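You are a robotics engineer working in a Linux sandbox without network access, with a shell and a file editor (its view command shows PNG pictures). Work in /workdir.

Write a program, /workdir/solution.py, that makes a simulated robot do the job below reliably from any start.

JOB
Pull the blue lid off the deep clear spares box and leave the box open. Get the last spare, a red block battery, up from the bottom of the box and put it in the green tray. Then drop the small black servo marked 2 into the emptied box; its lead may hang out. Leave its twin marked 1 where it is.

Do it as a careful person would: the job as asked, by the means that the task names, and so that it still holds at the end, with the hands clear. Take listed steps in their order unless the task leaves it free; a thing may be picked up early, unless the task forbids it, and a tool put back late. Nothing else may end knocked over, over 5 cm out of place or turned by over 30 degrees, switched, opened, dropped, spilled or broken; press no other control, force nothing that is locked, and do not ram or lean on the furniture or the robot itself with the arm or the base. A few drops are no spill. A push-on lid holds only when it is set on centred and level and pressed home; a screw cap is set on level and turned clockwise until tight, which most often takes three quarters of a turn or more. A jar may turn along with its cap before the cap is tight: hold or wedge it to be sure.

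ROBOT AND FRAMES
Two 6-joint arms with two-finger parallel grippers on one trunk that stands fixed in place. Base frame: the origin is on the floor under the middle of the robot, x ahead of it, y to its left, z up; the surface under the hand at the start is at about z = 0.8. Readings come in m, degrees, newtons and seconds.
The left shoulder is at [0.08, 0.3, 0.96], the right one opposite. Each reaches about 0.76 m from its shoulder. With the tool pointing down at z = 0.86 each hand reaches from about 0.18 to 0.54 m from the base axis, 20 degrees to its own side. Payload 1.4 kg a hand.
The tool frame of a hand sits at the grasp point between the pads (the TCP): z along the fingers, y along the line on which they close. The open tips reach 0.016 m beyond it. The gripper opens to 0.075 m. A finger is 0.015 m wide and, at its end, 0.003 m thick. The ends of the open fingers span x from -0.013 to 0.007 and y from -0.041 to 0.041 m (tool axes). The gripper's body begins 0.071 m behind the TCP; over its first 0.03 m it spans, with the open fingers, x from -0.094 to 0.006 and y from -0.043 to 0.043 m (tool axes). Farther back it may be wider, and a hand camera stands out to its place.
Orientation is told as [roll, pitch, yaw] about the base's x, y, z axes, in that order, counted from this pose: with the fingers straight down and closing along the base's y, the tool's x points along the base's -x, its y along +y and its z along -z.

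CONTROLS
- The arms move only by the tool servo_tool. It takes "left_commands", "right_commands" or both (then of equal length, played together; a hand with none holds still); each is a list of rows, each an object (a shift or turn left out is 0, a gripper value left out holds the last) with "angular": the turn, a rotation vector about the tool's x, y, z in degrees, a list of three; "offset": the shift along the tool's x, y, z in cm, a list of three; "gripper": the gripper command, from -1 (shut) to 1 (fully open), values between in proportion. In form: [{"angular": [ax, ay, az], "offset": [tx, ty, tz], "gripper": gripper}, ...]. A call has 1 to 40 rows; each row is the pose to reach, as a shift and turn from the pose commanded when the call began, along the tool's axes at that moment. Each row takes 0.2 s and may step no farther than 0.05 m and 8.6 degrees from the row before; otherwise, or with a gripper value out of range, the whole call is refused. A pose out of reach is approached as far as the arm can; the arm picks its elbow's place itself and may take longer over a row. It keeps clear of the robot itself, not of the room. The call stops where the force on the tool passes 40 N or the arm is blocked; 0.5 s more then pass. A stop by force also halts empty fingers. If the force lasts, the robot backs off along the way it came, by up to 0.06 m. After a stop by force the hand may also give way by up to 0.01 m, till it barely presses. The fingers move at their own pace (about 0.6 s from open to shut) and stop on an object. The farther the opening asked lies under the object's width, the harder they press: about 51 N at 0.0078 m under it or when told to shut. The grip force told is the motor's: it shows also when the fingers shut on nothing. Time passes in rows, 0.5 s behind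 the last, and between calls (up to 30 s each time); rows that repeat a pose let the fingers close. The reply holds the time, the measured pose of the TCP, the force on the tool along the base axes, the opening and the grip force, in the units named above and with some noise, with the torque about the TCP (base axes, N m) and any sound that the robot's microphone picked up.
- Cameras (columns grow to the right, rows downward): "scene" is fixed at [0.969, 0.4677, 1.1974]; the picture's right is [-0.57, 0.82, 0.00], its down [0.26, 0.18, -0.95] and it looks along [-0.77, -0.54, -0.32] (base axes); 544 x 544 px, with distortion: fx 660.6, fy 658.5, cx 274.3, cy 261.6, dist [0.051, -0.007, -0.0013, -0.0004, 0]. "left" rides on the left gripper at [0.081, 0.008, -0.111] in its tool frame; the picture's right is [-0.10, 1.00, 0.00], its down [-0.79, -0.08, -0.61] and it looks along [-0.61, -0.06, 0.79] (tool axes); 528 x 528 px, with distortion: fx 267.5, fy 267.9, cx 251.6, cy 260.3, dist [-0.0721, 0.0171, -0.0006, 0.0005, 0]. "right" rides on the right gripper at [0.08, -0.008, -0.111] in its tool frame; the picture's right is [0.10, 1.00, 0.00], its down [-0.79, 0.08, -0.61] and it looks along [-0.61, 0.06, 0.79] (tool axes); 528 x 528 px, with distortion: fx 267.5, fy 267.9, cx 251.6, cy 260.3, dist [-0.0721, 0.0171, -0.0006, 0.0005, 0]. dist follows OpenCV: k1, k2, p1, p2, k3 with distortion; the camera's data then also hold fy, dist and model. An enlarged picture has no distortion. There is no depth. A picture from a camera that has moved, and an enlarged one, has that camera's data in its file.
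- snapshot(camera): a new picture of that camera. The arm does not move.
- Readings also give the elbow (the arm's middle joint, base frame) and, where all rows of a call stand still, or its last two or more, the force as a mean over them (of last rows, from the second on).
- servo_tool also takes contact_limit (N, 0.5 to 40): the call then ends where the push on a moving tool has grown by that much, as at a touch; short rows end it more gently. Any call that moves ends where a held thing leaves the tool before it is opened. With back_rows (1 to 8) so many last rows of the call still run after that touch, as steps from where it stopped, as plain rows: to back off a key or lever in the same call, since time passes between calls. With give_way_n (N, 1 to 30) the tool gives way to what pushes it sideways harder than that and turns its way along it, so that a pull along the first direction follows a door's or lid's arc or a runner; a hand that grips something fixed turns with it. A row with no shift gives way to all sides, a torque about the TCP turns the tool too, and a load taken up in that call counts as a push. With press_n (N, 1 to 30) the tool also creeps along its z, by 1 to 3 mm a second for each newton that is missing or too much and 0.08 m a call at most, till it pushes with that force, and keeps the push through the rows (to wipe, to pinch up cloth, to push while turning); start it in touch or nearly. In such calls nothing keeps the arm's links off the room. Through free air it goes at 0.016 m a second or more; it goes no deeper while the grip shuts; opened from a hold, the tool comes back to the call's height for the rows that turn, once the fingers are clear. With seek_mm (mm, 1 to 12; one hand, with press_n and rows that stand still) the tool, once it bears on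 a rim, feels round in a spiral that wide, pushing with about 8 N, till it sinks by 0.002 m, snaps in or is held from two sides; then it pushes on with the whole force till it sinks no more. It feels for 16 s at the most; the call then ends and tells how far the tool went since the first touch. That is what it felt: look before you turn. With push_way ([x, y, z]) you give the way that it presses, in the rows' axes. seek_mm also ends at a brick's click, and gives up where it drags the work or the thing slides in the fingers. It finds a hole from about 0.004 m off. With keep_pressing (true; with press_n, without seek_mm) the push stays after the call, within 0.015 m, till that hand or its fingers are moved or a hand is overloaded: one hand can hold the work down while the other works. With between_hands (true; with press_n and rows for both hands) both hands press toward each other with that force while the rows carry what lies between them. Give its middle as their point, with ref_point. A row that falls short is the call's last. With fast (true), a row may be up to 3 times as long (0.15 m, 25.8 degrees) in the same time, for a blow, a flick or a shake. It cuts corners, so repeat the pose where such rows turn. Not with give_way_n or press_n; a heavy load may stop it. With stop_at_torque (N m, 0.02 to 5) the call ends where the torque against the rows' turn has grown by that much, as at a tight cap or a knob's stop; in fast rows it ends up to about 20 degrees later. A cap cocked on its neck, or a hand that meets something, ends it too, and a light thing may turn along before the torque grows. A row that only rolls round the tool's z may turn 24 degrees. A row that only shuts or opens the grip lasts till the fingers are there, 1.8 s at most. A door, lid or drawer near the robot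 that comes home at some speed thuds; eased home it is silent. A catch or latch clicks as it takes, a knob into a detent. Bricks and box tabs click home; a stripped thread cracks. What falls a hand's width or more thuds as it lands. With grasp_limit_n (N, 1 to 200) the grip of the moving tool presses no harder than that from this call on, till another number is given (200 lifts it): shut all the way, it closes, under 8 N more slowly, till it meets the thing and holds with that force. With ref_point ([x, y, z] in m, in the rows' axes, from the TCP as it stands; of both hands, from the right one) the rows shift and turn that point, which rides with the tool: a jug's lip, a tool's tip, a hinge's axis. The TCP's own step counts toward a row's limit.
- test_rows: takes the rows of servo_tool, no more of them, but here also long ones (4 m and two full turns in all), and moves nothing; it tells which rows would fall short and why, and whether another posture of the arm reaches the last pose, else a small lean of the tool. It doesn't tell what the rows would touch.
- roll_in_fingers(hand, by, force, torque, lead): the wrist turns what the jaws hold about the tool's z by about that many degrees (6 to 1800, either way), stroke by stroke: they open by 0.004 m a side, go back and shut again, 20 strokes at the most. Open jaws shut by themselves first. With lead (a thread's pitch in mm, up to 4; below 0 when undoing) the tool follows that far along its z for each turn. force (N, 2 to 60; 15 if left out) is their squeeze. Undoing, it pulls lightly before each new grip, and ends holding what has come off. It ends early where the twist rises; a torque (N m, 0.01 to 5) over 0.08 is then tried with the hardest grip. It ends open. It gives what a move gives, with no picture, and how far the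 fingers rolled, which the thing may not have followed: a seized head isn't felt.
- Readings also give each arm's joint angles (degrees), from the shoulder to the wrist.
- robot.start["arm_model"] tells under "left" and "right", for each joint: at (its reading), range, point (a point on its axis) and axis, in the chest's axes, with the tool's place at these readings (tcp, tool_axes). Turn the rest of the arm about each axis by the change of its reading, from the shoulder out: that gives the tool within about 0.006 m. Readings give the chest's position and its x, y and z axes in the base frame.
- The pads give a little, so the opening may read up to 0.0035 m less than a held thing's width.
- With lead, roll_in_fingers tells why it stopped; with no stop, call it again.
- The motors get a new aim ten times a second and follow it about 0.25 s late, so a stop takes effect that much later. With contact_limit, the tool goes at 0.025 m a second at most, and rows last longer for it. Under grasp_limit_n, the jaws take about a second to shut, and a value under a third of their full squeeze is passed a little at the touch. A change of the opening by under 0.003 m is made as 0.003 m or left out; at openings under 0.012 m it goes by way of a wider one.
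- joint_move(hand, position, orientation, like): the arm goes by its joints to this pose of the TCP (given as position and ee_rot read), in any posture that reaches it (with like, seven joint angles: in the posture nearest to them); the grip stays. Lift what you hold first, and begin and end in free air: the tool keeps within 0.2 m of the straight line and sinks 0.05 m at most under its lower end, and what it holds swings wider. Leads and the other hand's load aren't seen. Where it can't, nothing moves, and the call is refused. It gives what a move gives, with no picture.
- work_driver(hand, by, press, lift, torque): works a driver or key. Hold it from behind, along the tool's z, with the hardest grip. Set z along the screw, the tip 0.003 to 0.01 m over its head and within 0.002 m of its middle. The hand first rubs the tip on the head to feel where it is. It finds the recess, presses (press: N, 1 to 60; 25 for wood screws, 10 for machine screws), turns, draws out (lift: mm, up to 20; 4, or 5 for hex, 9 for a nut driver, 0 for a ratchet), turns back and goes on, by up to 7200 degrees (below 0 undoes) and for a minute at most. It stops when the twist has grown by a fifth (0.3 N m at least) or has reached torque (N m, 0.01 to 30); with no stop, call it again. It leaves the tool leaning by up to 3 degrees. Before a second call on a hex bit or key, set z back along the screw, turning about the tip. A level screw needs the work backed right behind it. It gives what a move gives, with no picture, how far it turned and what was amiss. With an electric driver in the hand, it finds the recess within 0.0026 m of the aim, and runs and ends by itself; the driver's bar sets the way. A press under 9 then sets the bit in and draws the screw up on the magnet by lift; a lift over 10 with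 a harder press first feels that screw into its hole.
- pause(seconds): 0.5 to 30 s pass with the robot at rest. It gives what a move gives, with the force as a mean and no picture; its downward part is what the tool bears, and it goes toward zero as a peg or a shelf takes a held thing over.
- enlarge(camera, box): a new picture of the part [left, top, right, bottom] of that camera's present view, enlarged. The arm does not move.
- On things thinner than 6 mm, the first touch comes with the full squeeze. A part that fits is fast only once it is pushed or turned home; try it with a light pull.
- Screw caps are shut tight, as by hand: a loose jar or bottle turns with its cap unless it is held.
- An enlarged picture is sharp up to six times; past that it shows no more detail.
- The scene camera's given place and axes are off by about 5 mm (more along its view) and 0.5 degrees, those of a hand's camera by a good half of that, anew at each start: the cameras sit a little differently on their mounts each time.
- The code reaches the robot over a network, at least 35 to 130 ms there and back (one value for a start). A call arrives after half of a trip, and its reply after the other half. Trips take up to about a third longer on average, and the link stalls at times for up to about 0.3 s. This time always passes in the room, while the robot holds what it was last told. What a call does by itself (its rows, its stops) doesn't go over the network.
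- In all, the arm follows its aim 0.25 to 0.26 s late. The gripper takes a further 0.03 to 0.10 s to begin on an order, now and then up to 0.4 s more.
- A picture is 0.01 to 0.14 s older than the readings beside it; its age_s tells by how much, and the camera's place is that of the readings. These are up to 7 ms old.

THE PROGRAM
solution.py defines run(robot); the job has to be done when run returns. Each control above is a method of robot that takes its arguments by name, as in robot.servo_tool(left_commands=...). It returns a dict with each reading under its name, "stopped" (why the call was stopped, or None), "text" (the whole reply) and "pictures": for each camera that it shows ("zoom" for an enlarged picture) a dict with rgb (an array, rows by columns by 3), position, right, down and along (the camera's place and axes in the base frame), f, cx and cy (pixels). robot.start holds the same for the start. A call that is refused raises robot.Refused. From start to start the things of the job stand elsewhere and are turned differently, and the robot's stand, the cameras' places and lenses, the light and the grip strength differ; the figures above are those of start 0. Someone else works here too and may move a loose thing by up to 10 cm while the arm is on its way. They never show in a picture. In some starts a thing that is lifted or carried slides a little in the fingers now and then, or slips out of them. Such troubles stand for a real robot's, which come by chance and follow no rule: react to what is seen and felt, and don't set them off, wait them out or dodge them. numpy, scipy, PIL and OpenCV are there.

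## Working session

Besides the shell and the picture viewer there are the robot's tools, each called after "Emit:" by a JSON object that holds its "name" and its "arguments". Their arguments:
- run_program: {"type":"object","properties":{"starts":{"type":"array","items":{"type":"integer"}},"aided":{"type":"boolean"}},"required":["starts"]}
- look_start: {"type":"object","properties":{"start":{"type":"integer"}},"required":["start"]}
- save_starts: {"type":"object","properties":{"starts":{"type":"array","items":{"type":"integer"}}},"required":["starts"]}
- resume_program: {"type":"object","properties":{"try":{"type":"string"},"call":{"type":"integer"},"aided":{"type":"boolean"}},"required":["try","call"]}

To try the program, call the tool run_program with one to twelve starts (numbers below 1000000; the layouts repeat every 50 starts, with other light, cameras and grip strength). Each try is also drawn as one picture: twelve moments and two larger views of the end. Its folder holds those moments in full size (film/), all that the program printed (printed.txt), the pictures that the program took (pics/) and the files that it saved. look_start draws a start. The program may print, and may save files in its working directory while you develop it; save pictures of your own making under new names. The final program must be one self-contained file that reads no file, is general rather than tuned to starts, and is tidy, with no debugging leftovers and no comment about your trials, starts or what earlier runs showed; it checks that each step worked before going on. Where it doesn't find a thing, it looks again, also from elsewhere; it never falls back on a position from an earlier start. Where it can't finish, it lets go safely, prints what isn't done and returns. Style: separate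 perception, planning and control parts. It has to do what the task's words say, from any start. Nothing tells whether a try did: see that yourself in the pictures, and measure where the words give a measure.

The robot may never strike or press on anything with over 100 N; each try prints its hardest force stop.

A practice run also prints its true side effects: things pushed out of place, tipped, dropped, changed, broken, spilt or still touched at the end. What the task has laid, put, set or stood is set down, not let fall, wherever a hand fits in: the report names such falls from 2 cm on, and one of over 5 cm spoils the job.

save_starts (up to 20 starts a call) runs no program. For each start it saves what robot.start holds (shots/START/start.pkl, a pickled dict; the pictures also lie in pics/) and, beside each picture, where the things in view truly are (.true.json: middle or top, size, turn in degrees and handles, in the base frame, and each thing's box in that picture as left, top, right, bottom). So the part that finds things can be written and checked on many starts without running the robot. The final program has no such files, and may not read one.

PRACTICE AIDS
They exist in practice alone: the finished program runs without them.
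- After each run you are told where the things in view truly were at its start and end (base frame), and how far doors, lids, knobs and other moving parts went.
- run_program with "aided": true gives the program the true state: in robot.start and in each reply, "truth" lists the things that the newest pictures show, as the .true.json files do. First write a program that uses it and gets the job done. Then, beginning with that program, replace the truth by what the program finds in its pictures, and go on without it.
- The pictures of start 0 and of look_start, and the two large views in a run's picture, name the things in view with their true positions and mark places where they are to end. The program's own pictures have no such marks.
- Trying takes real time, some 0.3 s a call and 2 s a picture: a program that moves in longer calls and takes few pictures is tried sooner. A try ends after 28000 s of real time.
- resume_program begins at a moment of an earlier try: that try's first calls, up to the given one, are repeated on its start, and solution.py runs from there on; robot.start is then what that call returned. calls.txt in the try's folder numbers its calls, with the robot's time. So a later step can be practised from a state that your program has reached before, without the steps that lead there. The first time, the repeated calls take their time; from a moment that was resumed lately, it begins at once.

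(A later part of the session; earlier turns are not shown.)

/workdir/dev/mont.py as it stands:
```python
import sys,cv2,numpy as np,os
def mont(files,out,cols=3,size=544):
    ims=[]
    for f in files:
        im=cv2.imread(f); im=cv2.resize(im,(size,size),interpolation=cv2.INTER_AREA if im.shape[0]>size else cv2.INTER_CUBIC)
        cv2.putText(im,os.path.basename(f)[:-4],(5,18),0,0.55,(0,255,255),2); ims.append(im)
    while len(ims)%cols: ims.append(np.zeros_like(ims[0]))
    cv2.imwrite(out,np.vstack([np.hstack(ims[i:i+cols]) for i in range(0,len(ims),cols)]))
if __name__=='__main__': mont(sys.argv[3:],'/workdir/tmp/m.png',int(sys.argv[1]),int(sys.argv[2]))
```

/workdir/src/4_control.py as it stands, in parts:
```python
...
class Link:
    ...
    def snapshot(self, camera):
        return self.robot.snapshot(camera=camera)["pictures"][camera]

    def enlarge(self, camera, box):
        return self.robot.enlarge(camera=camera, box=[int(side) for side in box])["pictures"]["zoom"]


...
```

Emit:
{"name": "run_program", "arguments": {"starts": [5,7,9,12,14,16], "aided": true}}

```text
start 5: the program ran to its end; ended at 490 s after 285 calls; force stops 0; side effects: none; picture: runs/028_start5/film.png
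truly, at the start (base frame, m): spares box middle [0.43, -0.2, 0.83], turned -90.0 degrees; block battery middle [0.43, -0.23, 0.828], turned -90.0 degrees; passed parts tray top [0.377, 0.026, 0.803], turned 50.0 degrees; number two micro servo middle [0.685, -0.002, 0.806], turned -39.0 degrees; lid middle [0.43, -0.2, 0.859], turned -90.0 degrees; brass standoff middle [0.597, 0.283, 0.802], turned -50.0 degrees; servo holder middle [0.635, 0.36, 0.808], turned -90.0 degrees; small nylon gear middle [0.63, 0.22, 0.804], turned -90.0 degrees; passed parts tray middle [0.377, 0.026, 0.811], turned 50.0 degrees; battery pack middle [0.635, 0.5, 0.829], turned -80.0 degrees; splitter board middle [0.615, -0.225, 0.804], turned -102.0 degrees; battery pack middle [0.608, 0.558, 0.807], turned -104.0 degrees; power bank middle [0.611, 0.037, 0.807], turned -84.0 degrees; big speed controller middle [0.685, 0.079, 0.805], turned -63.0 degrees; sweep button middle [0.766, 0.315, 0.83], slid to -0.0 (shut 0.0, open 0.002); cable tie middle [0.616, -0.085, 0.802], turned 91.0 degrees
truly, at the end (base frame, m): spares box middle [0.439, -0.186, 0.83], turned -92.0 degrees; block battery middle [0.372, 0.025, 0.813], turned 170.0 degrees; passed parts tray top [0.371, 0.028, 0.803], turned 50.0 degrees; number two micro servo middle [0.416, -0.191, 0.819], turned -108.0 degrees; servo lead middle [0.408, -0.177, 0.854]; number two servo plug middle [0.459, -0.204, 0.808], turned -49.0 degrees; lid middle [0.509, 0.213, 0.808], turned -74.0 degrees; brass standoff middle [0.597, 0.283, 0.802], turned -50.0 degrees; splitter board middle [0.615, -0.225, 0.804], turned -102.0 degrees; soldering iron middle [0.723, -0.53, 0.84], turned -90.0 degrees; small nylon gear middle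 [0.63, 0.22, 0.804], turned -90.0 degrees; passed parts tray middle [0.371, 0.028, 0.811], turned 50.0 degrees; iron stand middle [0.73, -0.53, 0.825], turned -90.0 degrees; cable tie middle [0.616, -0.085, 0.802], turned 91.0 degrees; iron cord middle [0.691, -0.632, 0.808]
truly, parts that move: sweep button slides from 0 (shut) to 2 (open) mm: -0 at the start, -0 to -0 on the way, -0 at the end; centre button slides from 0 (shut) to 2 (open) mm: -0 at the start, -0 to -0 on the way, -0 at the end; number two servo shaft turns from -90 (shut) to 90 (open) degrees: 20 at the start, 20 to 20 on the way, 20 at the end; big controller brake switch slides from 0 (shut) to 2 (open) mm: 0 at the start, 0 to 0 on the way, -0 at the end; number one servo shaft turns from -90 (shut) to 90 (open) degrees: -35 at the start, -35 to -35 on the way, -35 at the end; small controller brake switch slides from 0 (shut) to 2 (open) mm: -0 at the start, -0 to -0 on the way, -0 at the end; big controller power switch slides from 0 (shut) to 3 (open) mm: 0 at the start, 0 to 0 on the way, 0 at the end
{'lid': 8, 'battery': 18, 'servo': 26}
Setback: the left arm has stopped by sabotage.
Setback: the right arm has stopped by sabotage.
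Setback: the fingers have missed the battery.
Setback: the left arm has stopped by sabotage.
Setback: found no way to take the servo.
Setback: found no way to take the servo.
Setback: found no way to take the servo.
Setback: found no way to take the servo.
Setback: the servo does not show under the hand.
Setback: found no way to take the servo.
Setback: found no way to take the servo.
Not done: putting servo 2 in the box.

start 7: the program ran to its end; ended at 349 s after 195 calls; force stops 0; side effects: none; picture: runs/028_start7/film.png
truly, at the start (base frame, m): spares box middle [0.38, -0.15, 0.83], turned -90.0 degrees; block battery middle [0.38, -0.18, 0.828], turned -90.0 degrees; passed parts tray top [0.328, 0.035, 0.803], turned 42.0 degrees; number two micro servo middle [0.635, 0.048, 0.806], turned -39.0 degrees; lid middle [0.38, -0.15, 0.859], turned -90.0 degrees; brass standoff middle [0.547, 0.333, 0.802], turned -50.0 degrees; small nylon gear middle [0.58, 0.27, 0.804], turned -90.0 degrees; splitter board middle [0.565, -0.175, 0.804], turned -102.0 degrees; servo holder middle [0.585, 0.41, 0.808], turned -90.0 degrees; splitter board middle [0.64, -0.25, 0.804], turned -82.0 degrees; power bank middle [0.561, 0.087, 0.807], turned -84.0 degrees; passed parts tray middle [0.328, 0.035, 0.811], turned 42.0 degrees; big speed controller middle [0.635, 0.129, 0.805], turned -63.0 degrees; soldering iron middle [0.673, -0.48, 0.84], turned -90.0 degrees; battery pack middle [0.585, 0.55, 0.829], turned -80.0 degrees; cable tie middle [0.566, -0.035, 0.802], turned 91.0 degrees
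truly, at the end (base frame, m): spares box middle [0.378, -0.142, 0.83], turned -90.0 degrees; number two micro servo middle [0.384, -0.145, 0.812], turned -3.0 degrees; servo lead middle [0.409, -0.201, 0.832]; lid middle [0.465, 0.22, 0.808], turned -82.0 degrees; number two servo shaft middle [0.391, -0.13, 0.809], turned to 19.9 degrees (shut -90.0, open 90.0); number two servo plug middle [0.475, -0.158, 0.802], turned 11.0 degrees; soldering iron middle [0.673, -0.48, 0.84], turned -90.0 degrees; small nylon gear middle [0.58, 0.27, 0.804], turned -90.0 degrees; splitter board middle [0.565, -0.175, 0.804], turned -102.0 degrees; splitter board middle [0.64, -0.25, 0.804], turned -82.0 degrees; iron cord middle [0.641, -0.582, 0.808]; iron stand middle [0.68, -0.48, 0.825], turned -90.0 degrees; passed parts tray middle [0.328, 0.035, 0.811], turned 42.0 degrees; solder reel middle [0.717, -0.339, 0.812], turned -100.0 degrees; power bank middle [0.561, 0.087, 0.807], turned -84.0 degrees
truly, parts that move: sweep button slides from 0 (shut) to 2 (open) mm: -0 at the start, -0 to -0 on the way, -0 at the end; number two servo shaft turns from -90 (shut) to 90 (open) degrees: 20 at the start, 19.9 to 20 on the way, 19.9 at the end; centre button slides from 0 (shut) to 2 (open) mm: -0 at the start, -0 to -0 on the way, -0 at the end; number one servo shaft turns from -90 (shut) to 90 (open) degrees: -35 at the start, -35 to -35 on the way, -35 at the end; big controller brake switch slides from 0 (shut) to 2 (open) mm: 0 at the start, 0 to 0 on the way, 0 at the end
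{'lid': 12, 'battery': 6, 'servo': 24}
Setback: the left arm has stopped by sabotage.
Setback: the right arm has stopped by sabotage.
Setback: the left arm has stopped by sabotage.
The job is done.

start 9: the program ran to its end; ended at 352 s after 203 calls; force stops 0; side effects: none; picture: runs/028_start9/film.png
truly, at the start (base frame, m): spares box middle [0.38, -0.15, 0.83], turned -90.0 degrees; block battery middle [0.38, -0.18, 0.828], turned -90.0 degrees; passed parts tray top [0.377, 0.021, 0.803], turned 160.0 degrees; number two micro servo middle [0.635, 0.048, 0.806], turned -39.0 degrees; lid middle [0.38, -0.15, 0.859], turned -90.0 degrees; brass standoff middle [0.547, 0.333, 0.802], turned -50.0 degrees; wire offcut middle [0.55, -0.361, 0.801], turned -80.0 degrees; small nylon gear middle [0.58, 0.27, 0.804], turned -90.0 degrees; splitter board middle [0.565, -0.175, 0.804], turned -102.0 degrees; servo holder middle [0.585, 0.41, 0.808], turned -90.0 degrees; splitter board middle [0.64, -0.25, 0.804], turned -82.0 degrees; power bank middle [0.561, 0.087, 0.807], turned -84.0 degrees; passed parts tray middle [0.377, 0.021, 0.811], turned 160.0 degrees; big speed controller middle [0.635, 0.129, 0.805], turned -63.0 degrees; battery pack middle [0.585, 0.55, 0.829], turned -80.0 degrees; cable tie middle [0.566, -0.035, 0.802], turned 91.0 degrees
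truly, at the end (base frame, m): spares box middle [0.378, -0.133, 0.83], turned -88.0 degrees; block battery middle [0.38, 0.021, 0.813], turned -90.0 degrees; passed parts tray top [0.376, 0.021, 0.803], turned 160.0 degrees; number two micro servo middle [0.386, -0.135, 0.813], turned -7.0 degrees; servo lead middle [0.406, -0.201, 0.834]; lid middle [0.444, 0.22, 0.808], turned -73.0 degrees; wire offcut middle [0.55, -0.361, 0.801], turned -80.0 degrees; number two servo plug middle [0.486, -0.185, 0.802], turned -13.0 degrees; number two servo shaft middle [0.393, -0.12, 0.808], turned to 20.1 degrees (shut -90.0, open 90.0); soldering iron middle [0.673, -0.48, 0.84], turned -90.0 degrees; splitter board middle [0.565, -0.175, 0.804], turned -102.0 degrees; iron cord middle [0.641, -0.582, 0.808]; splitter board middle [0.64, -0.25, 0.804], turned -82.0 degrees; iron stand middle [0.68, -0.48, 0.825], turned -90.0 degrees; passed parts tray middle [0.376, 0.021, 0.811], turned 160.0 degrees; power bank middle [0.561, 0.087, 0.807], turned -84.0 degrees
truly, parts that move: sweep button slides from 0 (shut) to 2 (open) mm: -0 at the start, -0 to -0 on the way, -0 at the end; number two servo shaft turns from -90 (shut) to 90 (open) degrees: 20 at the start, 19.9 to 20.1 on the way, 20.1 at the end; centre button slides from 0 (shut) to 2 (open) mm: -0 at the start, -0 to -0 on the way, -0 at the end; tester power switch turns from 0 (shut) to 24 (open) degrees: -0 at the start, -0 to -0 on the way, -0 at the end; big controller brake switch slides from 0 (shut) to 2 (open) mm: 0 at the start, 0 to 0 on the way, 0 at the end; number one servo shaft turns from -90 (shut) to 90 (open) degrees: -35 at the start, -35 to -35 on the way, -35 at the end
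{'lid': 14, 'battery': 23, 'servo': 28}
Setback: the left arm has stopped by sabotage.
Setback: the right arm has stopped by sabotage.
Setback: the left arm has stopped by sabotage.
The job is done.

start 12: the program ran to its end; ended at 327 s after 184 calls; force stops 0; side effects: none; picture: runs/028_start12/film.png
truly, at the start (base frame, m): spares box middle [0.38, -0.15, 0.83], turned -90.0 degrees; block battery middle [0.38, -0.18, 0.828], turned -90.0 degrees; passed parts tray top [0.372, 0.195, 0.803], turned 35.0 degrees; number two micro servo middle [0.635, 0.048, 0.806], turned -39.0 degrees; passed parts tray middle [0.372, 0.195, 0.811], turned 35.0 degrees; lid middle [0.38, -0.15, 0.859], turned -90.0 degrees; brass standoff middle [0.547, 0.333, 0.802], turned -50.0 degrees; wire offcut middle [0.55, -0.361, 0.801], turned -80.0 degrees; small nylon gear middle [0.58, 0.27, 0.804], turned -90.0 degrees; wire offcut middle [0.585, -0.381, 0.801], turned -30.0 degrees; splitter board middle [0.565, -0.175, 0.804], turned -102.0 degrees; splitter board middle [0.64, -0.25, 0.804], turned -82.0 degrees; power bank middle [0.561, 0.087, 0.807], turned -84.0 degrees; big speed controller middle [0.635, 0.129, 0.805], turned -63.0 degrees; motor wire middle [0.621, 0.089, 0.803]; capacitor wire middle [0.636, 0.106, 0.803]
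truly, at the end (base frame, m): spares box middle [0.375, -0.141, 0.83], turned -89.0 degrees; block battery middle [0.373, 0.198, 0.828], turned -89.0 degrees; passed parts tray top [0.372, 0.195, 0.803], turned 35.0 degrees; number two micro servo middle [0.381, -0.13, 0.812], turned 4.0 degrees; servo lead middle [0.406, -0.193, 0.841]; passed parts tray middle [0.372, 0.195, 0.811], turned 35.0 degrees; number two servo plug middle [0.478, -0.174, 0.807], turned -2.0 degrees; soldering iron middle [0.673, -0.48, 0.84], turned -90.0 degrees; number two servo shaft middle [0.385, -0.114, 0.809], turned to 20.1 degrees (shut -90.0, open 90.0); splitter board middle [0.565, -0.175, 0.804], turned -102.0 degrees; splitter board middle [0.64, -0.25, 0.804], turned -82.0 degrees; iron cord middle [0.641, -0.582, 0.808]; iron stand middle [0.68, -0.48, 0.825], turned -90.0 degrees; solder reel middle [0.717, -0.339, 0.812], turned -100.0 degrees; power bank middle [0.561, 0.087, 0.807], turned -84.0 degrees
truly, parts that move: sweep button slides from 0 (shut) to 2 (open) mm: -0 at the start, -0 to -0 on the way, -0 at the end; number two servo shaft turns from -90 (shut) to 90 (open) degrees: 20 at the start, 19.9 to 20.1 on the way, 20.1 at the end; pulse knob turns from 0 (shut) to 270 (open) degrees: 67.5 at the start, 67.5 to 67.5 on the way, 67.5 at the end; big controller brake switch slides from 0 (shut) to 2 (open) mm: 0 at the start, 0 to 0 on the way, 0 at the end; number one servo shaft turns from -90 (shut) to 90 (open) degrees: -35 at the start, -35 to -35 on the way, -35 at the end
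{'lid': 10, 'battery': 9, 'servo': 6}
Setback: the left arm has stopped by sabotage.
Setback: the left arm has stopped by sabotage.
Setback: the left arm has stopped by sabotage.
The job is done.

start 14: the program ran to its end; ended at 356 s after 208 calls; force stops 0; side effects: none; picture: runs/028_start14/film.png
truly, at the start (base frame, m): spares box middle [0.43, -0.15, 0.83], turned -90.0 degrees; block battery middle [0.43, -0.18, 0.828], turned -90.0 degrees; passed parts tray top [0.449, 0.2, 0.803], turned 169.0 degrees; number two micro servo middle [0.685, 0.048, 0.806], turned -39.0 degrees; passed parts tray middle [0.449, 0.2, 0.811], turned 169.0 degrees; lid middle [0.43, -0.15, 0.859], turned -90.0 degrees; brass standoff middle [0.597, 0.333, 0.802], turned -50.0 degrees; wire offcut middle [0.6, -0.361, 0.801], turned -80.0 degrees; small nylon gear middle [0.63, 0.27, 0.804], turned -90.0 degrees; wire offcut middle [0.635, -0.381, 0.801], turned -30.0 degrees; splitter board middle [0.615, -0.175, 0.804], turned -102.0 degrees; servo holder middle [0.635, 0.41, 0.808], turned -90.0 degrees; splitter board middle [0.69, -0.25, 0.804], turned -82.0 degrees; power bank middle [0.611, 0.087, 0.807], turned -84.0 degrees; big speed controller middle [0.685, 0.129, 0.805], turned -63.0 degrees; cable tie middle [0.616, -0.035, 0.802], turned 91.0 degrees
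truly, at the end (base frame, m): spares box middle [0.428, -0.152, 0.83], turned -90.0 degrees; block battery middle [0.459, 0.177, 0.828], turned -78.0 degrees; passed parts tray top [0.449, 0.2, 0.803], turned 169.0 degrees; number two micro servo middle [0.43, -0.153, 0.812], turned 1.0 degrees; servo lead middle [0.455, -0.21, 0.833]; passed parts tray middle [0.449, 0.2, 0.811], turned 169.0 degrees; number two servo shaft middle [0.435, -0.138, 0.808], turned to 19.3 degrees (shut -90.0, open 90.0); number two servo plug middle [0.518, -0.168, 0.802], turned 11.0 degrees; wire offcut middle [0.635, -0.381, 0.801], turned -30.0 degrees; small nylon gear middle [0.63, 0.27, 0.804], turned -90.0 degrees; soldering iron middle [0.723, -0.48, 0.84], turned -90.0 degrees; splitter board middle [0.615, -0.175, 0.804], turned -102.0 degrees; splitter board middle [0.69, -0.25, 0.804], turned -82.0 degrees; iron cord middle [0.691, -0.582, 0.808]; iron stand middle [0.73, -0.48, 0.825], turned -90.0 degrees
truly, parts that move: number two servo shaft turns from -90 (shut) to 90 (open) degrees: 20 at the start, 19.3 to 20 on the way, 19.3 at the end; pulse knob turns from 0 (shut) to 270 (open) degrees: 67.5 at the start, 67.5 to 67.5 on the way, 67.5 at the end; big controller brake switch slides from 0 (shut) to 2 (open) mm: 0 at the start, 0 to 0 on the way, 0 at the end; number one servo shaft turns from -90 (shut) to 90 (open) degrees: -35 at the start, -35 to -35 on the way, -35 at the end
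{'lid': 13, 'battery': 8, 'servo': 24}
Setback: the left arm has stopped by sabotage.
Setback: the left arm has stopped by sabotage.
Setback: the servo does not show under the hand.
Setback: the left arm has stopped by sabotage.
The job is done.

start 16: the program ran to its end; ended at 568 s after 277 calls; force stops 0; side effects: tub tipped; tub was pushed out of place; picture: runs/028_start16/film.png
truly, at the start (base frame, m): spares box middle [0.43, -0.2, 0.83], turned -90.0 degrees; block battery middle [0.43, -0.23, 0.828], turned -90.0 degrees; passed parts tray top [0.461, 0.08, 0.803], turned 166.0 degrees; number two micro servo middle [0.685, -0.002, 0.806], turned -39.0 degrees; lid middle [0.43, -0.2, 0.859], turned -90.0 degrees; brass standoff middle [0.597, 0.283, 0.802], turned -50.0 degrees; passed parts tray middle [0.461, 0.08, 0.811], turned 166.0 degrees; servo holder middle [0.635, 0.36, 0.808], turned -90.0 degrees; small nylon gear middle [0.63, 0.22, 0.804], turned -90.0 degrees; battery pack middle [0.635, 0.5, 0.829], turned -80.0 degrees; splitter board middle [0.615, -0.225, 0.804], turned -102.0 degrees; battery pack middle [0.608, 0.558, 0.807], turned -104.0 degrees; power bank middle [0.611, 0.037, 0.807], turned -84.0 degrees; big speed controller middle [0.685, 0.079, 0.805], turned -63.0 degrees; sweep button middle [0.766, 0.315, 0.83], slid to -0.0 (shut 0.0, open 0.002); cable tie middle [0.616, -0.085, 0.802], turned 91.0 degrees
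truly, at the end (base frame, m): spares box middle [0.433, -0.091, 0.846], turned 67.0 degrees; block battery middle [0.404, -0.139, 0.828], turned 93.0 degrees; passed parts tray top [0.461, 0.08, 0.803], turned 166.0 degrees; number two micro servo middle [0.685, -0.002, 0.806], turned -39.0 degrees; wire offcut middle [0.6, -0.411, 0.801], turned -80.0 degrees; brass standoff middle [0.597, 0.283, 0.802], turned -50.0 degrees; battery pack middle [0.635, 0.5, 0.829], turned -80.0 degrees; servo holder middle [0.635, 0.36, 0.808], turned -90.0 degrees; battery pack middle [0.608, 0.558, 0.807], turned -104.0 degrees; splitter board middle [0.615, -0.225, 0.804], turned -102.0 degrees; passed parts tray middle [0.461, 0.08, 0.811], turned 166.0 degrees; small nylon gear middle [0.63, 0.22, 0.804], turned -90.0 degrees; lid middle [0.344, -0.05, 0.808], turned -141.0 degrees; soldering iron middle [0.723, -0.53, 0.84], turned -90.0 degrees; battery pack middle [0.644, 0.64, 0.807], turned -81.0 degrees; parts scale tare button middle [0.604, 0.72, 0.819], slid to -0.0 (shut 0.0, open 0.002)
truly, parts that move: sweep button slides from 0 (shut) to 2 (open) mm: -0 at the start, -0 to -0 on the way, -0 at the end; centre button slides from 0 (shut) to 2 (open) mm: -0 at the start, -0 to -0 on the way, -0 at the end; number two servo shaft turns from -90 (shut) to 90 (open) degrees: 20 at the start, 20 to 20 on the way, 20 at the end; parts scale tare button slides from 0 (shut) to 2 (open) mm: -0 at the start, -0 to -0 on the way, -0 at the end
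{'lid': 5, 'battery': 10, 'servo': 15}
Setback: the left arm has stopped by sabotage.
Setback: the box is not to be seen.
Setback: the box is not to be seen.
Setback: the box is not to be seen.
Setback: the box is not to be seen.
Setback: the box is not to be seen.
Setback: the box is not to be seen.
Setback: the box is not to be seen.
Not done: opening the box, putting the battery in the tray, putting servo 2 in the box.
```

```bash
cd /workdir && grep -A50 'heard: pop' runs/028_start16/log.txt | cut -c1-330; ls runs/028_start16/pics/*.png | sed -n 20,32p | xargs -n1 basename | tr '\n' ' '; python3 dev/mont.py 4 400 $(ls runs/028_start16/pics/*.png | sed -n 21,24p) runs/028_start16/film/0[2-5]*
```

```text
80.3 l [ 0.3972 -0.2029  0.8998] F=[0.7, -1.6, -1.8] op=0.0107 gf=55.0 q=[ 52.  54.  52.  37.  64. -28.]  ['heard: pop']
82.0 l [ 0.3972 -0.2025  0.9209] F=[2.3, -3.4, -2.0] op=0.0107 gf=54.8 q=[ 52.  54.  46.  42.  64. -28.]  
lid rest [0.5351 0.2344 0.8259]
85.0 l [ 0.4207 -0.1795  0.9217] F=[2.9, -3.3, 0.3] op=0.0 gf=42.5 q=[ 48.  52.  50.  40.  63. -29.] stopped by sabotage 
86.8 r [ 0.4401 -0.259   0.8186] F=[0.0, 0.6, 1.2] op=0.075 gf=0.9 q=[-13.  44.  98.  51.  56.  74.]  
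87.7 r [ 0.4399 -0.2585  0.8183] F=[-2.4, 0.4, 2.7] op=0.075 gf=0.0 q=[-13.  44.  98.  51.  56.  74.]  
89.9 r [ 0.4394 -0.2673  0.8184] F=[-4.1, 3.6, 2.2] op=0.075 gf=0.1 q=[-14.  45.  96.  53.  56.  72.]  
92.5 r [ 0.4404 -0.3088  0.8189] F=[-4.2, 2.7, 0.3] op=0.075 gf=0.1 q=[-19.  47.  90.  59.  58.  66.]  
95.6 r [ 0.4405 -0.308   0.9079] F=[1.3, -0.7, -2.8] op=0.075 gf=0.1 q=[-19.  39.  84.  75.  58.  66.]  
SETBACK the left arm has stopped by sabotage
97.4 l [ 0.4206 -0.1793  0.9223] F=[3.3, -3.8, 0.3] op=0.0 gf=42.2 q=[ 48.  52.  50.  40.  63. -29.]  
98.4 r [ 0.4406 -0.3075  0.9086] F=[0.7, 0.0, -2.7] op=0.075 gf=0.1 q=[-19.  39.  84.  75.  58.  66.]  
102.5 l [0.439  0.3264 0.9697] F=[-3.6, -0.4, -1.7] op=0.075 gf=0.0 q=[-6. 16. 89. 59. 83. -9.]  
104.5 l [0.3301 0.4177 0.97  ] F=[3.6, 1.2, 1.3] op=0.075 gf=0.1 q=[-23.   4. 102.  65.  90.  -2.]  
108.3 r [ 0.4416 -0.2061  0.9304] F=[4.6, 0.1, -2.3] op=0.075 gf=0.0 q=[ 9. 30. 79. 67. 82. 19.]  
110.3 r [ 0.45   -0.1686  0.9595] F=[2.2, 0.5, 0.0] op=0.075 gf=0.1 q=[20. 26. 77. 63. 91.  2.]  
picture #16 ['right']
113.8 r [ 0.4056 -0.1529  0.9832] F=[5.7, 0.6, 2.5] op=0.075 gf=0.1 q=[ 27.  11.  92.  58. 106.  36.]  
picture #17 ['right']
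118.8 r [ 0.3959 -0.2162  1.0382] F=[-0.1, 0.9, -2.6] op=0.075 gf=0.1 q=[ 14.   9.  82.  73.  83. -22.]  
picture #18 ['right']
fit lid right n=133 misfit=0.34 surprise=0.9 share=0.81 h=0.017 [ 0.371  -0.0752  0.7999 48.0704 -0.0151 -0.0041]
fit lid right n=133 misfit=0.44 surprise=2.4 share=0.81 h=0.017 [ 0.3708 -0.0746  0.7999 48.3202 -0.0171 -0.0061]
fit lid right n=133 misfit=0.37 surprise=2.4 share=0.81 h=0.017 [  0.3709  -0.0749   0.7999 228.0153   0.0179   0.0052]
fit lid right n=133 misfit=0.28 surprise=3.7 share=0.88 h=0.017 [ 0.3709 -0.0697  0.7901 46.5696 -3.3212 -1.6637]
122.5 r [ 0.3306 -0.4207  0.9702] F=[2.6, -1.2, 0.7] op=0.075 gf=0.0 q=[-23.   5. 101.  66.  91.  -3.]  
127.5 l [0.5611 0.1016 0.9896] F=[-9.2, 4.5, -3.0] op=0.075 gf=0.0 q=[23. 45. 41. 63. 92.  3.]  
picture #19 ['left']
132.4 l [0.3636 0.1655 1.0011] F=[3.9, -1.2, 2.5] op=0.075 gf=0.1 q=[25.  2. 98. 60. 92.  3.]  
picture #20 ['left']
fit lid left n=88 misfit=0.12 surprise=3.1 share=1.00 h=0.017 [ 0.3709 -0.0769  0.7999 48.1044  0.0001  0.0131]
136.5 l [0.3316 0.4175 0.9674] F=[-0.7, -1.0, 0.3] op=0.075 gf=0.0 q=[-22.   5. 102.  65.  90.  -3.]  
141.5 r [ 0.3566 -0.0779  0.9453] F=[-2.4, -2.4, -0.4] op=0.075 gf=0.0 q=[38. 18. 92. 58. 91.  2.]  
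picture #21 ['right']
fit lid right n=137 misfit=8.29 surprise=147.7 share=0.38 h=0.017 [ 0.359  -0.0762  0.7998 47.3452 -0.0287  0.086 ]
fit lid right n=137 misfit=0.20 surprise=0.5 share=0.81 h=0.017 [ 0.3595 -0.0499  0.8    38.5917  0.0175  0.0019]
fit lid right n=137 misfit=0.20 surprise=1.7 share=0.81 h=0.017 [ 0.3595 -0.0499  0.8    38.5818  0.0175  0.0019]
fit lid right n=137 misfit=0.17 surprise=2.0 share=0.81 h=0.017 [ 0.3594 -0.0501  0.801  38.5732  0.2885  0.7161]
SHIFT lid [ 0.371 -0.077  0.8   48.104  0.     0.013] -> [ 0.359 -0.05   0.8   38.592  0.018  0.002]
145.0 r [ 0.2995 -0.0528  0.9706] F=[3.0, 2.5, 1.3] op=0.075 gf=0.1 q=[ 50.   5. 103.  55. 106.  37.]  
picture #22 ['right']
fit lid right n=120 misfit=0.27 surprise=0.3 share=0.94 h=0.017 [ 0.3598 -0.0502  0.8    38.5193  0.0135  0.0093]
fit tray right n=74 misfit=0.51 surprise=8.4 share=0.88 h=0.0215 [  0.4757   0.0836   0.8    166.3389  -0.1035   0.0794]
148.3 r [ 0.4265 -0.1977  0.9664] F=[-4.9, 0.0, -2.2] op=0.075 gf=0.1 q=[16. 20. 84. 63. 92.  2.]  
picture #23 ['right']
box score 0.48
fit box right n=52 misfit=14.00 surprise=99.7 share=0.31 h=0.061 [  0.4548  -0.1587   0.8    146.0291   0.01     0.0026]
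152.1 r [ 0.387  -0.178   0.9923] F=[4.2, 1.7, 1.8] op=0.075 gf=0.0 q=[ 24.   6.  97.  60. 107.  37.]  
picture #24 ['right']
box score 0.47
fit box right n=56 misfit=25.43 surprise=58.7 share=0.19 h=0.061 [  0.4436  -0.1511   0.8    125.3942   0.0084   0.002 ]
089_right.png 092_right.png 096_left.png 098_left.png 102_right.png 105_right.png 107_right.png 109_right.png 112_right.png 116_left.png 118_left.png 122_right.png 124_right.png 
```

View /workdir/tmp/m.png

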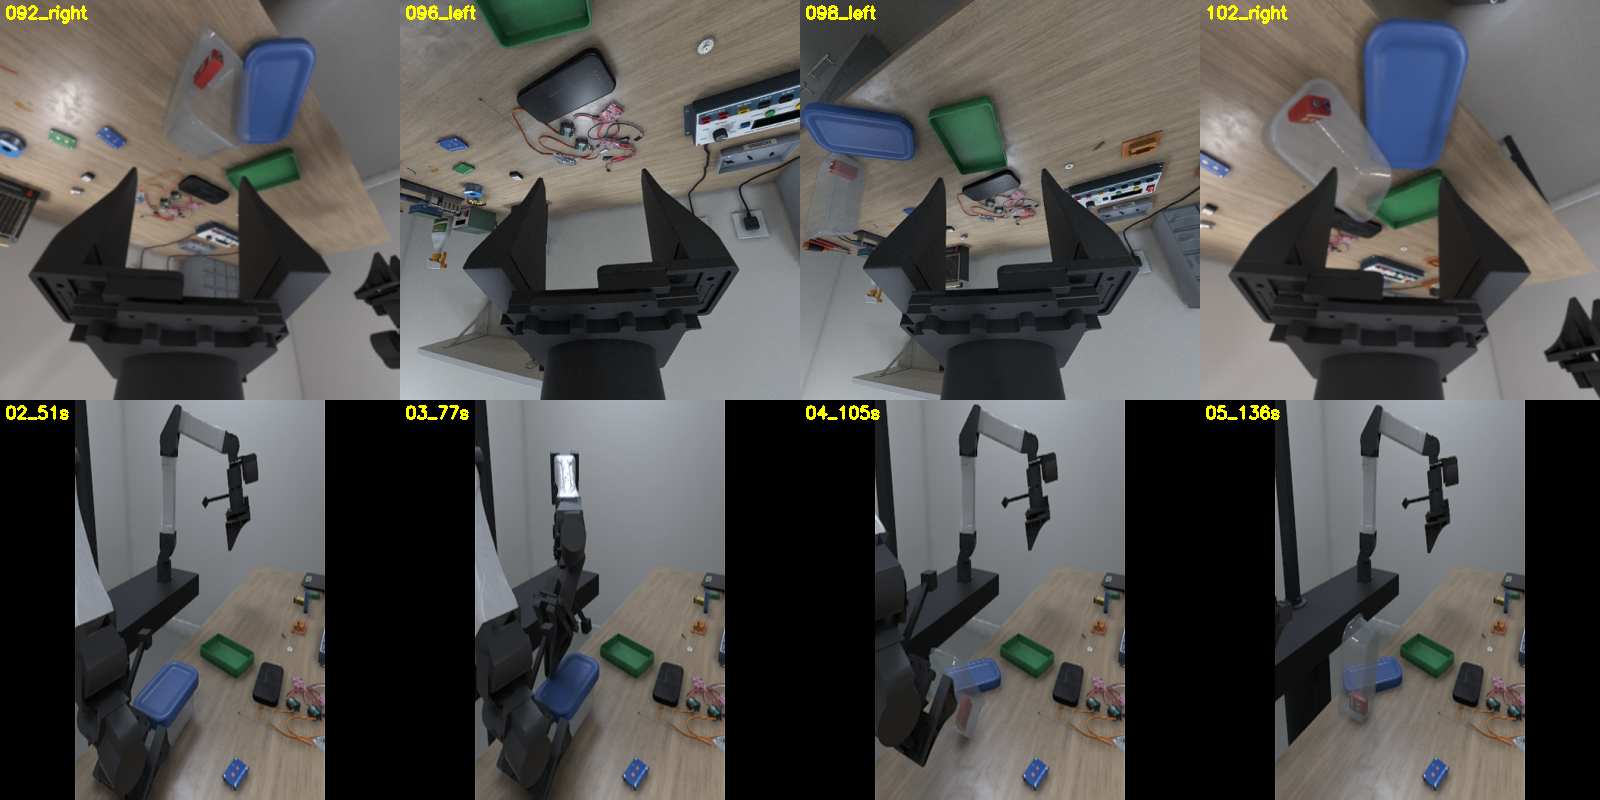

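```bash
cd /workdir && grep -B42 'heard: pop' runs/028_start16/log.txt | cut -c1-150 | head -36; python3 dev/mont.py 3 520 runs/028_start16/film/04* $(ls runs/028_start16/pics/*.png | sed -n 19,20p); for r in runs/02[4678]_*; do echo $r $(grep '^hold' $r/log.txt) $(grep -A12 '^hold' $r/log.txt | grep ' r \[' | head -1 | sed 's/.*op=/op=/' | cut -c1-18) ; done
```

```text
pull plan ('right', -1, 'left')
40.3 r [ 0.4248 -0.2769  0.9403] F=[-7.2, 2.4, -1.0] op=0.075 gf=0.0 q=[-11.  31.  83.  75.  66.  50.]  
42.1 r [ 0.4387 -0.3147  0.9314] F=[-4.0, 2.1, -0.3] op=0.075 gf=0.1 q=[-20.  38.  80.  79.  58.  65.]  
picture #10 ['right']
fit lid right n=169 misfit=0.13 surprise=5.3 share=0.88 h=0.017 [ 0.4415 -0.2021  0.851  89.5846  0.0512 -0.0175]
44.0 r [ 0.4398 -0.302   0.8294] F=[-0.7, -0.1, 2.0] op=0.075 gf=0.1 q=[-19.  45.  92.  59.  58.  67.]  
picture #11 ['right']
fit lid right n=196 misfit=0.25 surprise=0.5 share=0.50 h=0.017 [ 0.442  -0.202   0.851  89.6356  0.0529 -0.0177]
46.0 r [ 0.4409 -0.2898  0.8183] F=[-0.9, -0.6, 1.4] op=0.075 gf=0.0 q=[-17.  45.  94.  55.  57.  69.]  
47.4 r [ 0.4409 -0.2819  0.8188] F=[3.7, -1.4, -0.7] op=0.075 gf=0.0 q=[-16.  45.  95.  55.  57.  70.]  
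picture #12 ['right']
fit lid right n=202 misfit=0.13 surprise=0.0 share=0.62 h=0.017 [ 0.4422 -0.2023  0.851  89.6617  0.0536 -0.0175]
48.7 r [ 0.4408 -0.2764  0.8184] F=[4.2, -2.5, -2.4] op=0.075 gf=0.1 q=[-15.  45.  96.  54.  57.  71.]  
50.0 r [ 0.4408 -0.2726  0.8181] F=[2.5, -2.2, -1.4] op=0.075 gf=0.2 q=[-15.  44.  96.  53.  57.  72.]  
51.4 r [ 0.4418 -0.2653  0.8181] F=[3.1, -2.4, -1.2] op=0.075 gf=0.1 q=[-14.  44.  97.  51.  56.  73.]  
52.6 r [ 0.4419 -0.2609  0.8182] F=[1.3, -2.4, -2.1] op=0.075 gf=0.1 q=[-13.  43.  98.  51.  56.  74.]  
picture #13 ['right']
fit lid right n=242 misfit=0.10 surprise=0.3 share=0.75 h=0.017 [ 0.4424 -0.1998  0.851  89.6356  0.0505 -0.0183]
hold 0.0613 0.0001
54.6 r [ 0.4419 -0.2609  0.8185] F=[1.3, -1.8, 0.1] op=0.0738 gf=53.8 q=[-13.  43.  98.  51.  56.  74.]  
55.6 r [ 0.4419 -0.2613  0.8184] F=[0.2, -0.4, 1.0] op=0.0738 gf=53.5 q=[-13.  43.  98.  51.  56.  74.]  
picture #14 ['right']
fit lid right n=241 misfit=0.10 surprise=0.1 share=0.75 h=0.017 [ 0.4424 -0.2     0.851  89.5801  0.0491 -0.019 ]
60.1 l [ 0.4857 -0.0102  0.9331] F=[-5.1, 3.1, -0.2] op=0.0306 gf=0.1 q=[ 32.  37.  71.  41.  69. -23.]  
62.0 l [ 0.3979 -0.1781  0.9208] F=[2.5, -2.3, 0.9] op=0.0306 gf=0.0 q=[ 50.  46.  62.  33.  62. -30.]  
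picture #15 ['left']
fit lid left n=188 misfit=0.22 surprise=1.9 share=1.00 h=0.017 [ 0.4424 -0.2003  0.851  89.5698  0.0585 -0.0116]
63.5 l [ 0.3986 -0.2049  0.8896] F=[-5.4, 6.5, 0.4] op=0.0306 gf=0.0 q=[ 52.  53.  56.  31.  63. -28.]  
65.7 l [ 0.403  -0.2093  0.8786] F=[1.3, -1.0, 2.8] op=0.0306 gf=0.1 q=[ 52.  54.  59.  26.  63. -28.]  
67.6 l [ 0.4014 -0.2112  0.8791] F=[2.0, -1.6, 3.0] op=0.0107 gf=54.8 q=[ 52.  54.  59.  26.  63. -28.]  
68.6 l [ 0.4017 -0.2111  0.8792] F=[-2.0, 3.2, 1.9] op=0.0107 gf=55.5 q=[ 51.  54.  59.  26.  63. -28.]  
69.6 l [ 0.4022 -0.2108  0.8791] F=[-4.6, 4.8, -0.4] op=0.0107 gf=55.0 q=[ 51.  54.  59.  26.  63. -28.]  
70.5 l [ 0.4    -0.2105  0.8802] F=[2.8, -2.6, -0.1] op=0.0107 gf=54.6 q=[ 52.  54.  59.  27.  63. -27.]  
71.5 l [ 0.4012 -0.2088  0.8803] F=[-4.6, 4.0, -2.1] op=0.0107 gf=55.3 q=[ 51.  54.  58.  27.  63. -28.]  
72.5 l [ 0.3996 -0.2085  0.8811] F=[-9.3, 8.2, -3.0] op=0.0107 gf=54.8 q=[ 52.  54.  58.  28.  63. -28.]  
73.4 l [ 0.3999 -0.2074  0.8822] F=[-1.8, 2.9, -2.4] op=0.0107 gf=54.8 q=[ 52.  54.  57.  29.  63. -28.]  
runs/024_start0 hold 0.0613 0.0002 op=0.0737 gf=49.2
runs/024_start1 hold 0.0610 0.0002 op=0.0736 gf=59.2
runs/024_start2 hold 0.0610 0.0002 op=0.0736 gf=58.3
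runs/026_start11 hold 0.0610 0.0002 op=0.0737 gf=58.0
runs/026_start13 hold 0.0611 0.0003 op=0.0738 gf=50.7
runs/026_start19 hold 0.0611 0.0003 op=0.0738 gf=46.8
runs/026_start2 hold 0.0612 0.0001 op=0.0736 gf=57.8
runs/026_start33 hold 0.0611 0.0002 op=0.0736 gf=54.6
runs/026_start4 hold 0.0609 0.0002 op=0.0737 gf=53.5
runs/026_start6 hold 0.0613 0.0001 op=0.0738 gf=55.9
runs/026_start8 hold 0.0615 -0.0001 op=0.0737 gf=54.6
runs/027_start10 hold 0.0611 -0.0001 op=0.0738 gf=52.4
runs/027_start13 hold 0.0610 0.0002 op=0.0738 gf=50.7
runs/027_start15 hold 0.0614 0.0002 op=0.0736 gf=57.2
runs/027_start19 hold 0.0611 0.0002 op=0.0738 gf=45.9
runs/027_start20 hold 0.0613 0.0000 op=0.0736 gf=60.5
runs/027_start22 hold 0.0609 0.0001 op=0.0738 gf=51.7
runs/028_start12 hold 0.0610 0.0004 op=0.0737 gf=52.7
runs/028_start14 hold 0.0610 0.0000 op=0.0737 gf=57.6
runs/028_start16 hold 0.0613 0.0001 op=0.0738 gf=53.8
runs/028_start5 hold 0.0608 0.0002 op=0.0738 gf=45.5
runs/028_start7 hold 0.0613 0.0001 op=0.0736 gf=55.4
runs/028_start9 hold 0.0616 0.0002 op=0.0738 gf=50.2
```

View /workdir/tmp/m.png

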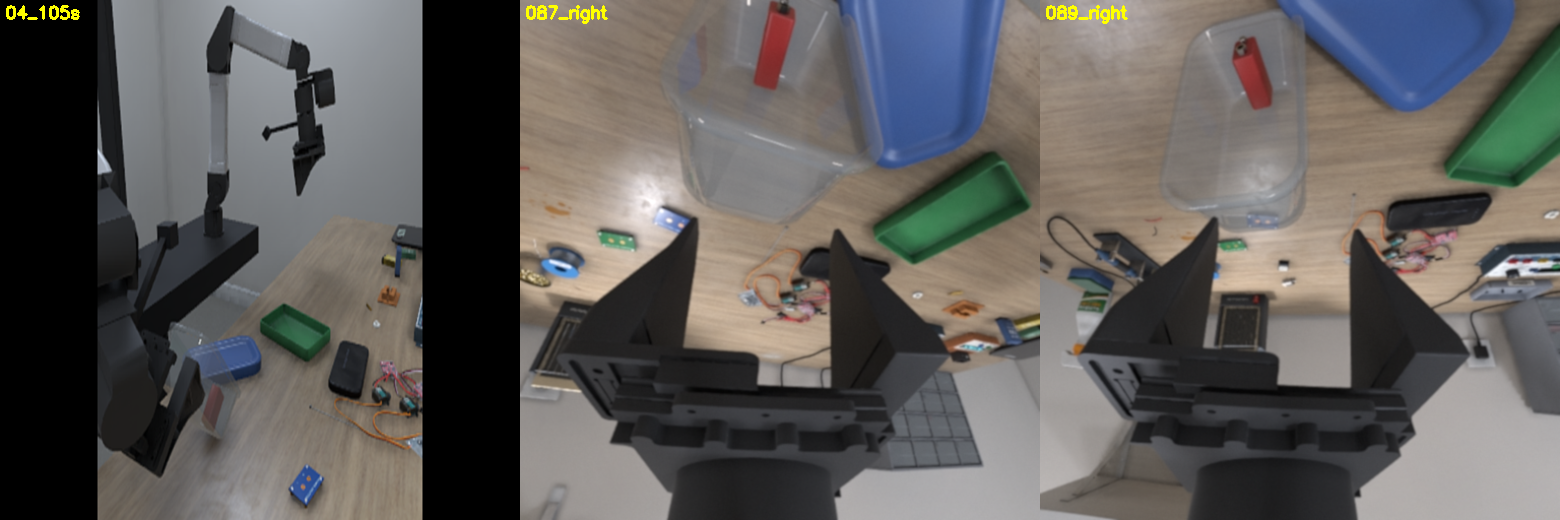

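```bash
cd /workdir && sed -n 68,90p runs/028_start16/calls.txt | cut -c1-100; cat > solution.py <<'E'
def run(robot):
    robot.snapshot(camera="scene")
    robot.enlarge(camera="scene", box=[0, 170, 260, 430])
    robot.snapshot(camera="right")
    robot.snapshot(camera="left")
E
```

```text
68 108.3 s servo_tool
69 110.3 s servo_tool
70 110.4 s snapshot
71 113.8 s servo_tool
72 113.8 s snapshot
73 118.8 s servo_tool
74 118.9 s snapshot
75 122.5 s servo_tool
76 127.5 s servo_tool
77 127.6 s snapshot
78 132.4 s servo_tool
79 132.5 s snapshot
80 136.5 s servo_tool
81 141.5 s servo_tool
82 141.6 s snapshot
83 145.0 s servo_tool
84 145.1 s snapshot
85 148.3 s servo_tool
86 148.4 s snapshot
87 152.1 s servo_tool
88 152.2 s snapshot
89 157.5 s servo_tool
90 157.6 s snapshot
```

```bash
cd /workdir && sed -n 54,68p runs/028_start16/calls.txt | tr '\n' ';'
```

```text
54 78.3 s servo_tool;55 79.3 s servo_tool;56 80.3 s servo_tool;57 82.0 s servo_tool;58 85.0 s servo_tool;59 86.8 s servo_tool;60 87.7 s servo_tool;61 89.9 s servo_tool;62 92.5 s servo_tool;63 95.6 s servo_tool;64 97.4 s servo_tool;65 98.4 s servo_tool;66 102.5 s servo_tool;67 104.5 s servo_tool;68 108.3 s servo_tool;
```

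Emit:
{"name": "resume_program", "arguments": {"try": "028_start16", "call": 65, "aided": true}}

```text
start 16: the program ran to its end; ended at 99 s after 4 calls; force stops 0; side effects: tub tipped; tub was pushed out of place; tub is still touched; picture: runs/029_start16/film.png
truly, at the start (base frame, m): spares box middle [0.43, -0.2, 0.83], turned -90.0 degrees; block battery middle [0.43, -0.23, 0.828], turned -90.0 degrees; passed parts tray top [0.461, 0.08, 0.803], turned 166.0 degrees; number two micro servo middle [0.685, -0.002, 0.806], turned -39.0 degrees; lid middle [0.43, -0.2, 0.859], turned -90.0 degrees; brass standoff middle [0.597, 0.283, 0.802], turned -50.0 degrees; passed parts tray middle [0.461, 0.08, 0.811], turned 166.0 degrees; servo holder middle [0.635, 0.36, 0.808], turned -90.0 degrees; small nylon gear middle [0.63, 0.22, 0.804], turned -90.0 degrees; battery pack middle [0.635, 0.5, 0.829], turned -80.0 degrees; splitter board middle [0.615, -0.225, 0.804], turned -102.0 degrees; battery pack middle [0.608, 0.558, 0.807], turned -104.0 degrees; power bank middle [0.611, 0.037, 0.807], turned -84.0 degrees; big speed controller middle [0.685, 0.079, 0.805], turned -63.0 degrees; sweep button middle [0.766, 0.315, 0.83], slid to -0.0 (shut 0.0, open 0.002); cable tie middle [0.616, -0.085, 0.802], turned 91.0 degrees
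truly, at the end (base frame, m): spares box middle [0.428, -0.249, 0.875], turned -88.0 degrees; block battery middle [0.428, -0.213, 0.83], turned -88.0 degrees; passed parts tray top [0.461, 0.08, 0.803], turned 166.0 degrees; number two micro servo middle [0.685, -0.002, 0.806], turned -39.0 degrees; lid middle [0.356, -0.084, 0.808], turned -131.0 degrees; splitter board middle [0.615, -0.225, 0.804], turned -102.0 degrees; wire offcut middle [0.6, -0.411, 0.801], turned -80.0 degrees; cable tie middle [0.616, -0.085, 0.802], turned 91.0 degrees; wire offcut middle [0.635, -0.431, 0.801], turned -30.0 degrees; splitter board middle [0.69, -0.3, 0.804], turned -82.0 degrees; passed parts tray middle [0.461, 0.08, 0.811], turned 166.0 degrees; servo lead middle [0.667, -0.063, 0.803]; power bank middle [0.611, 0.037, 0.807], turned -84.0 degrees; soldering iron middle [0.723, -0.53, 0.84], turned -90.0 degrees; motor wire middle [0.671, 0.039, 0.803]; motor wire middle [0.677, 0.041, 0.804]
truly, parts that move: sweep button slides from 0 (shut) to 2 (open) mm: -0 at the start, -0 to -0 on the way, -0 at the end; store button slides from 0 (shut) to 2 (open) mm: -0 at the start, -0 to -0 on the way, -0 at the end
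```

```bash
cd /workdir && ls runs/029_start16/pics/*.png | tail -4; python3 dev/mont.py 3 500 $(ls runs/029_start16/pics/*.png | tail -3)
```

```text
runs/029_start16/pics/082_scene.png
runs/029_start16/pics/083_zoom.png
runs/029_start16/pics/084_right.png
runs/029_start16/pics/085_left.png
```

View /workdir/tmp/m.png

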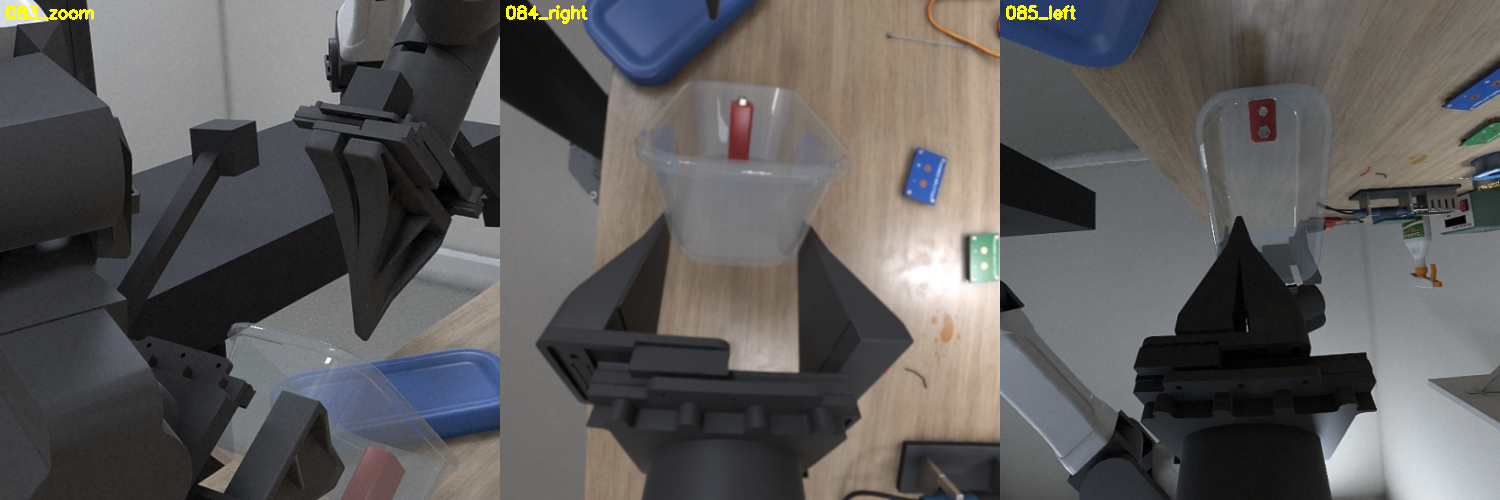

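```bash
cd /workdir && cat > dev/e12.py <<'E'
import numpy as np
from scipy.spatial.transform import Rotation as R
def run(robot):
    def show(tag):
        r = robot.snapshot(camera="right"); t = r["truth"]; t = t["things"] if isinstance(t, dict) else t
        print(tag, [(x["centre"], x.get("yaw")) for x in t if x["name"] == "spares box" and "centre" in x], last.get("right_position"), last.get("right_force"), last.get("right_opening"))
    last = robot.start; show("start")
    def step(angle, back, n, tilt):
        nonlocal last
        pivot = np.array([0.007, 0, 0.016]); out = np.array([-np.cos(np.radians(tilt)), 0, -np.sin(np.radians(tilt))])
        rows = []
        for k in range(1, n + 1):
            a = angle * k / n; M = R.from_rotvec([0, -a, 0], degrees=True).as_matrix()
            rows.append({"angular": [0, -a, 0], "offset": (100 * (pivot - M @ pivot + out * back * k / n)).tolist()})
        last = robot.servo_tool(right_commands=rows + rows[-1:])
    for tilt in (36, 30, 24, 18): step(6, 0.002, 3, tilt); show(f"tilt {tilt - 6}")
    step(0, 0.01, 5, 12); show("back 1")
    step(0, 0.03, 6, 12); show("back 4")
E
cp dev/e12.py solution.py
```

```text
(no output)
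```

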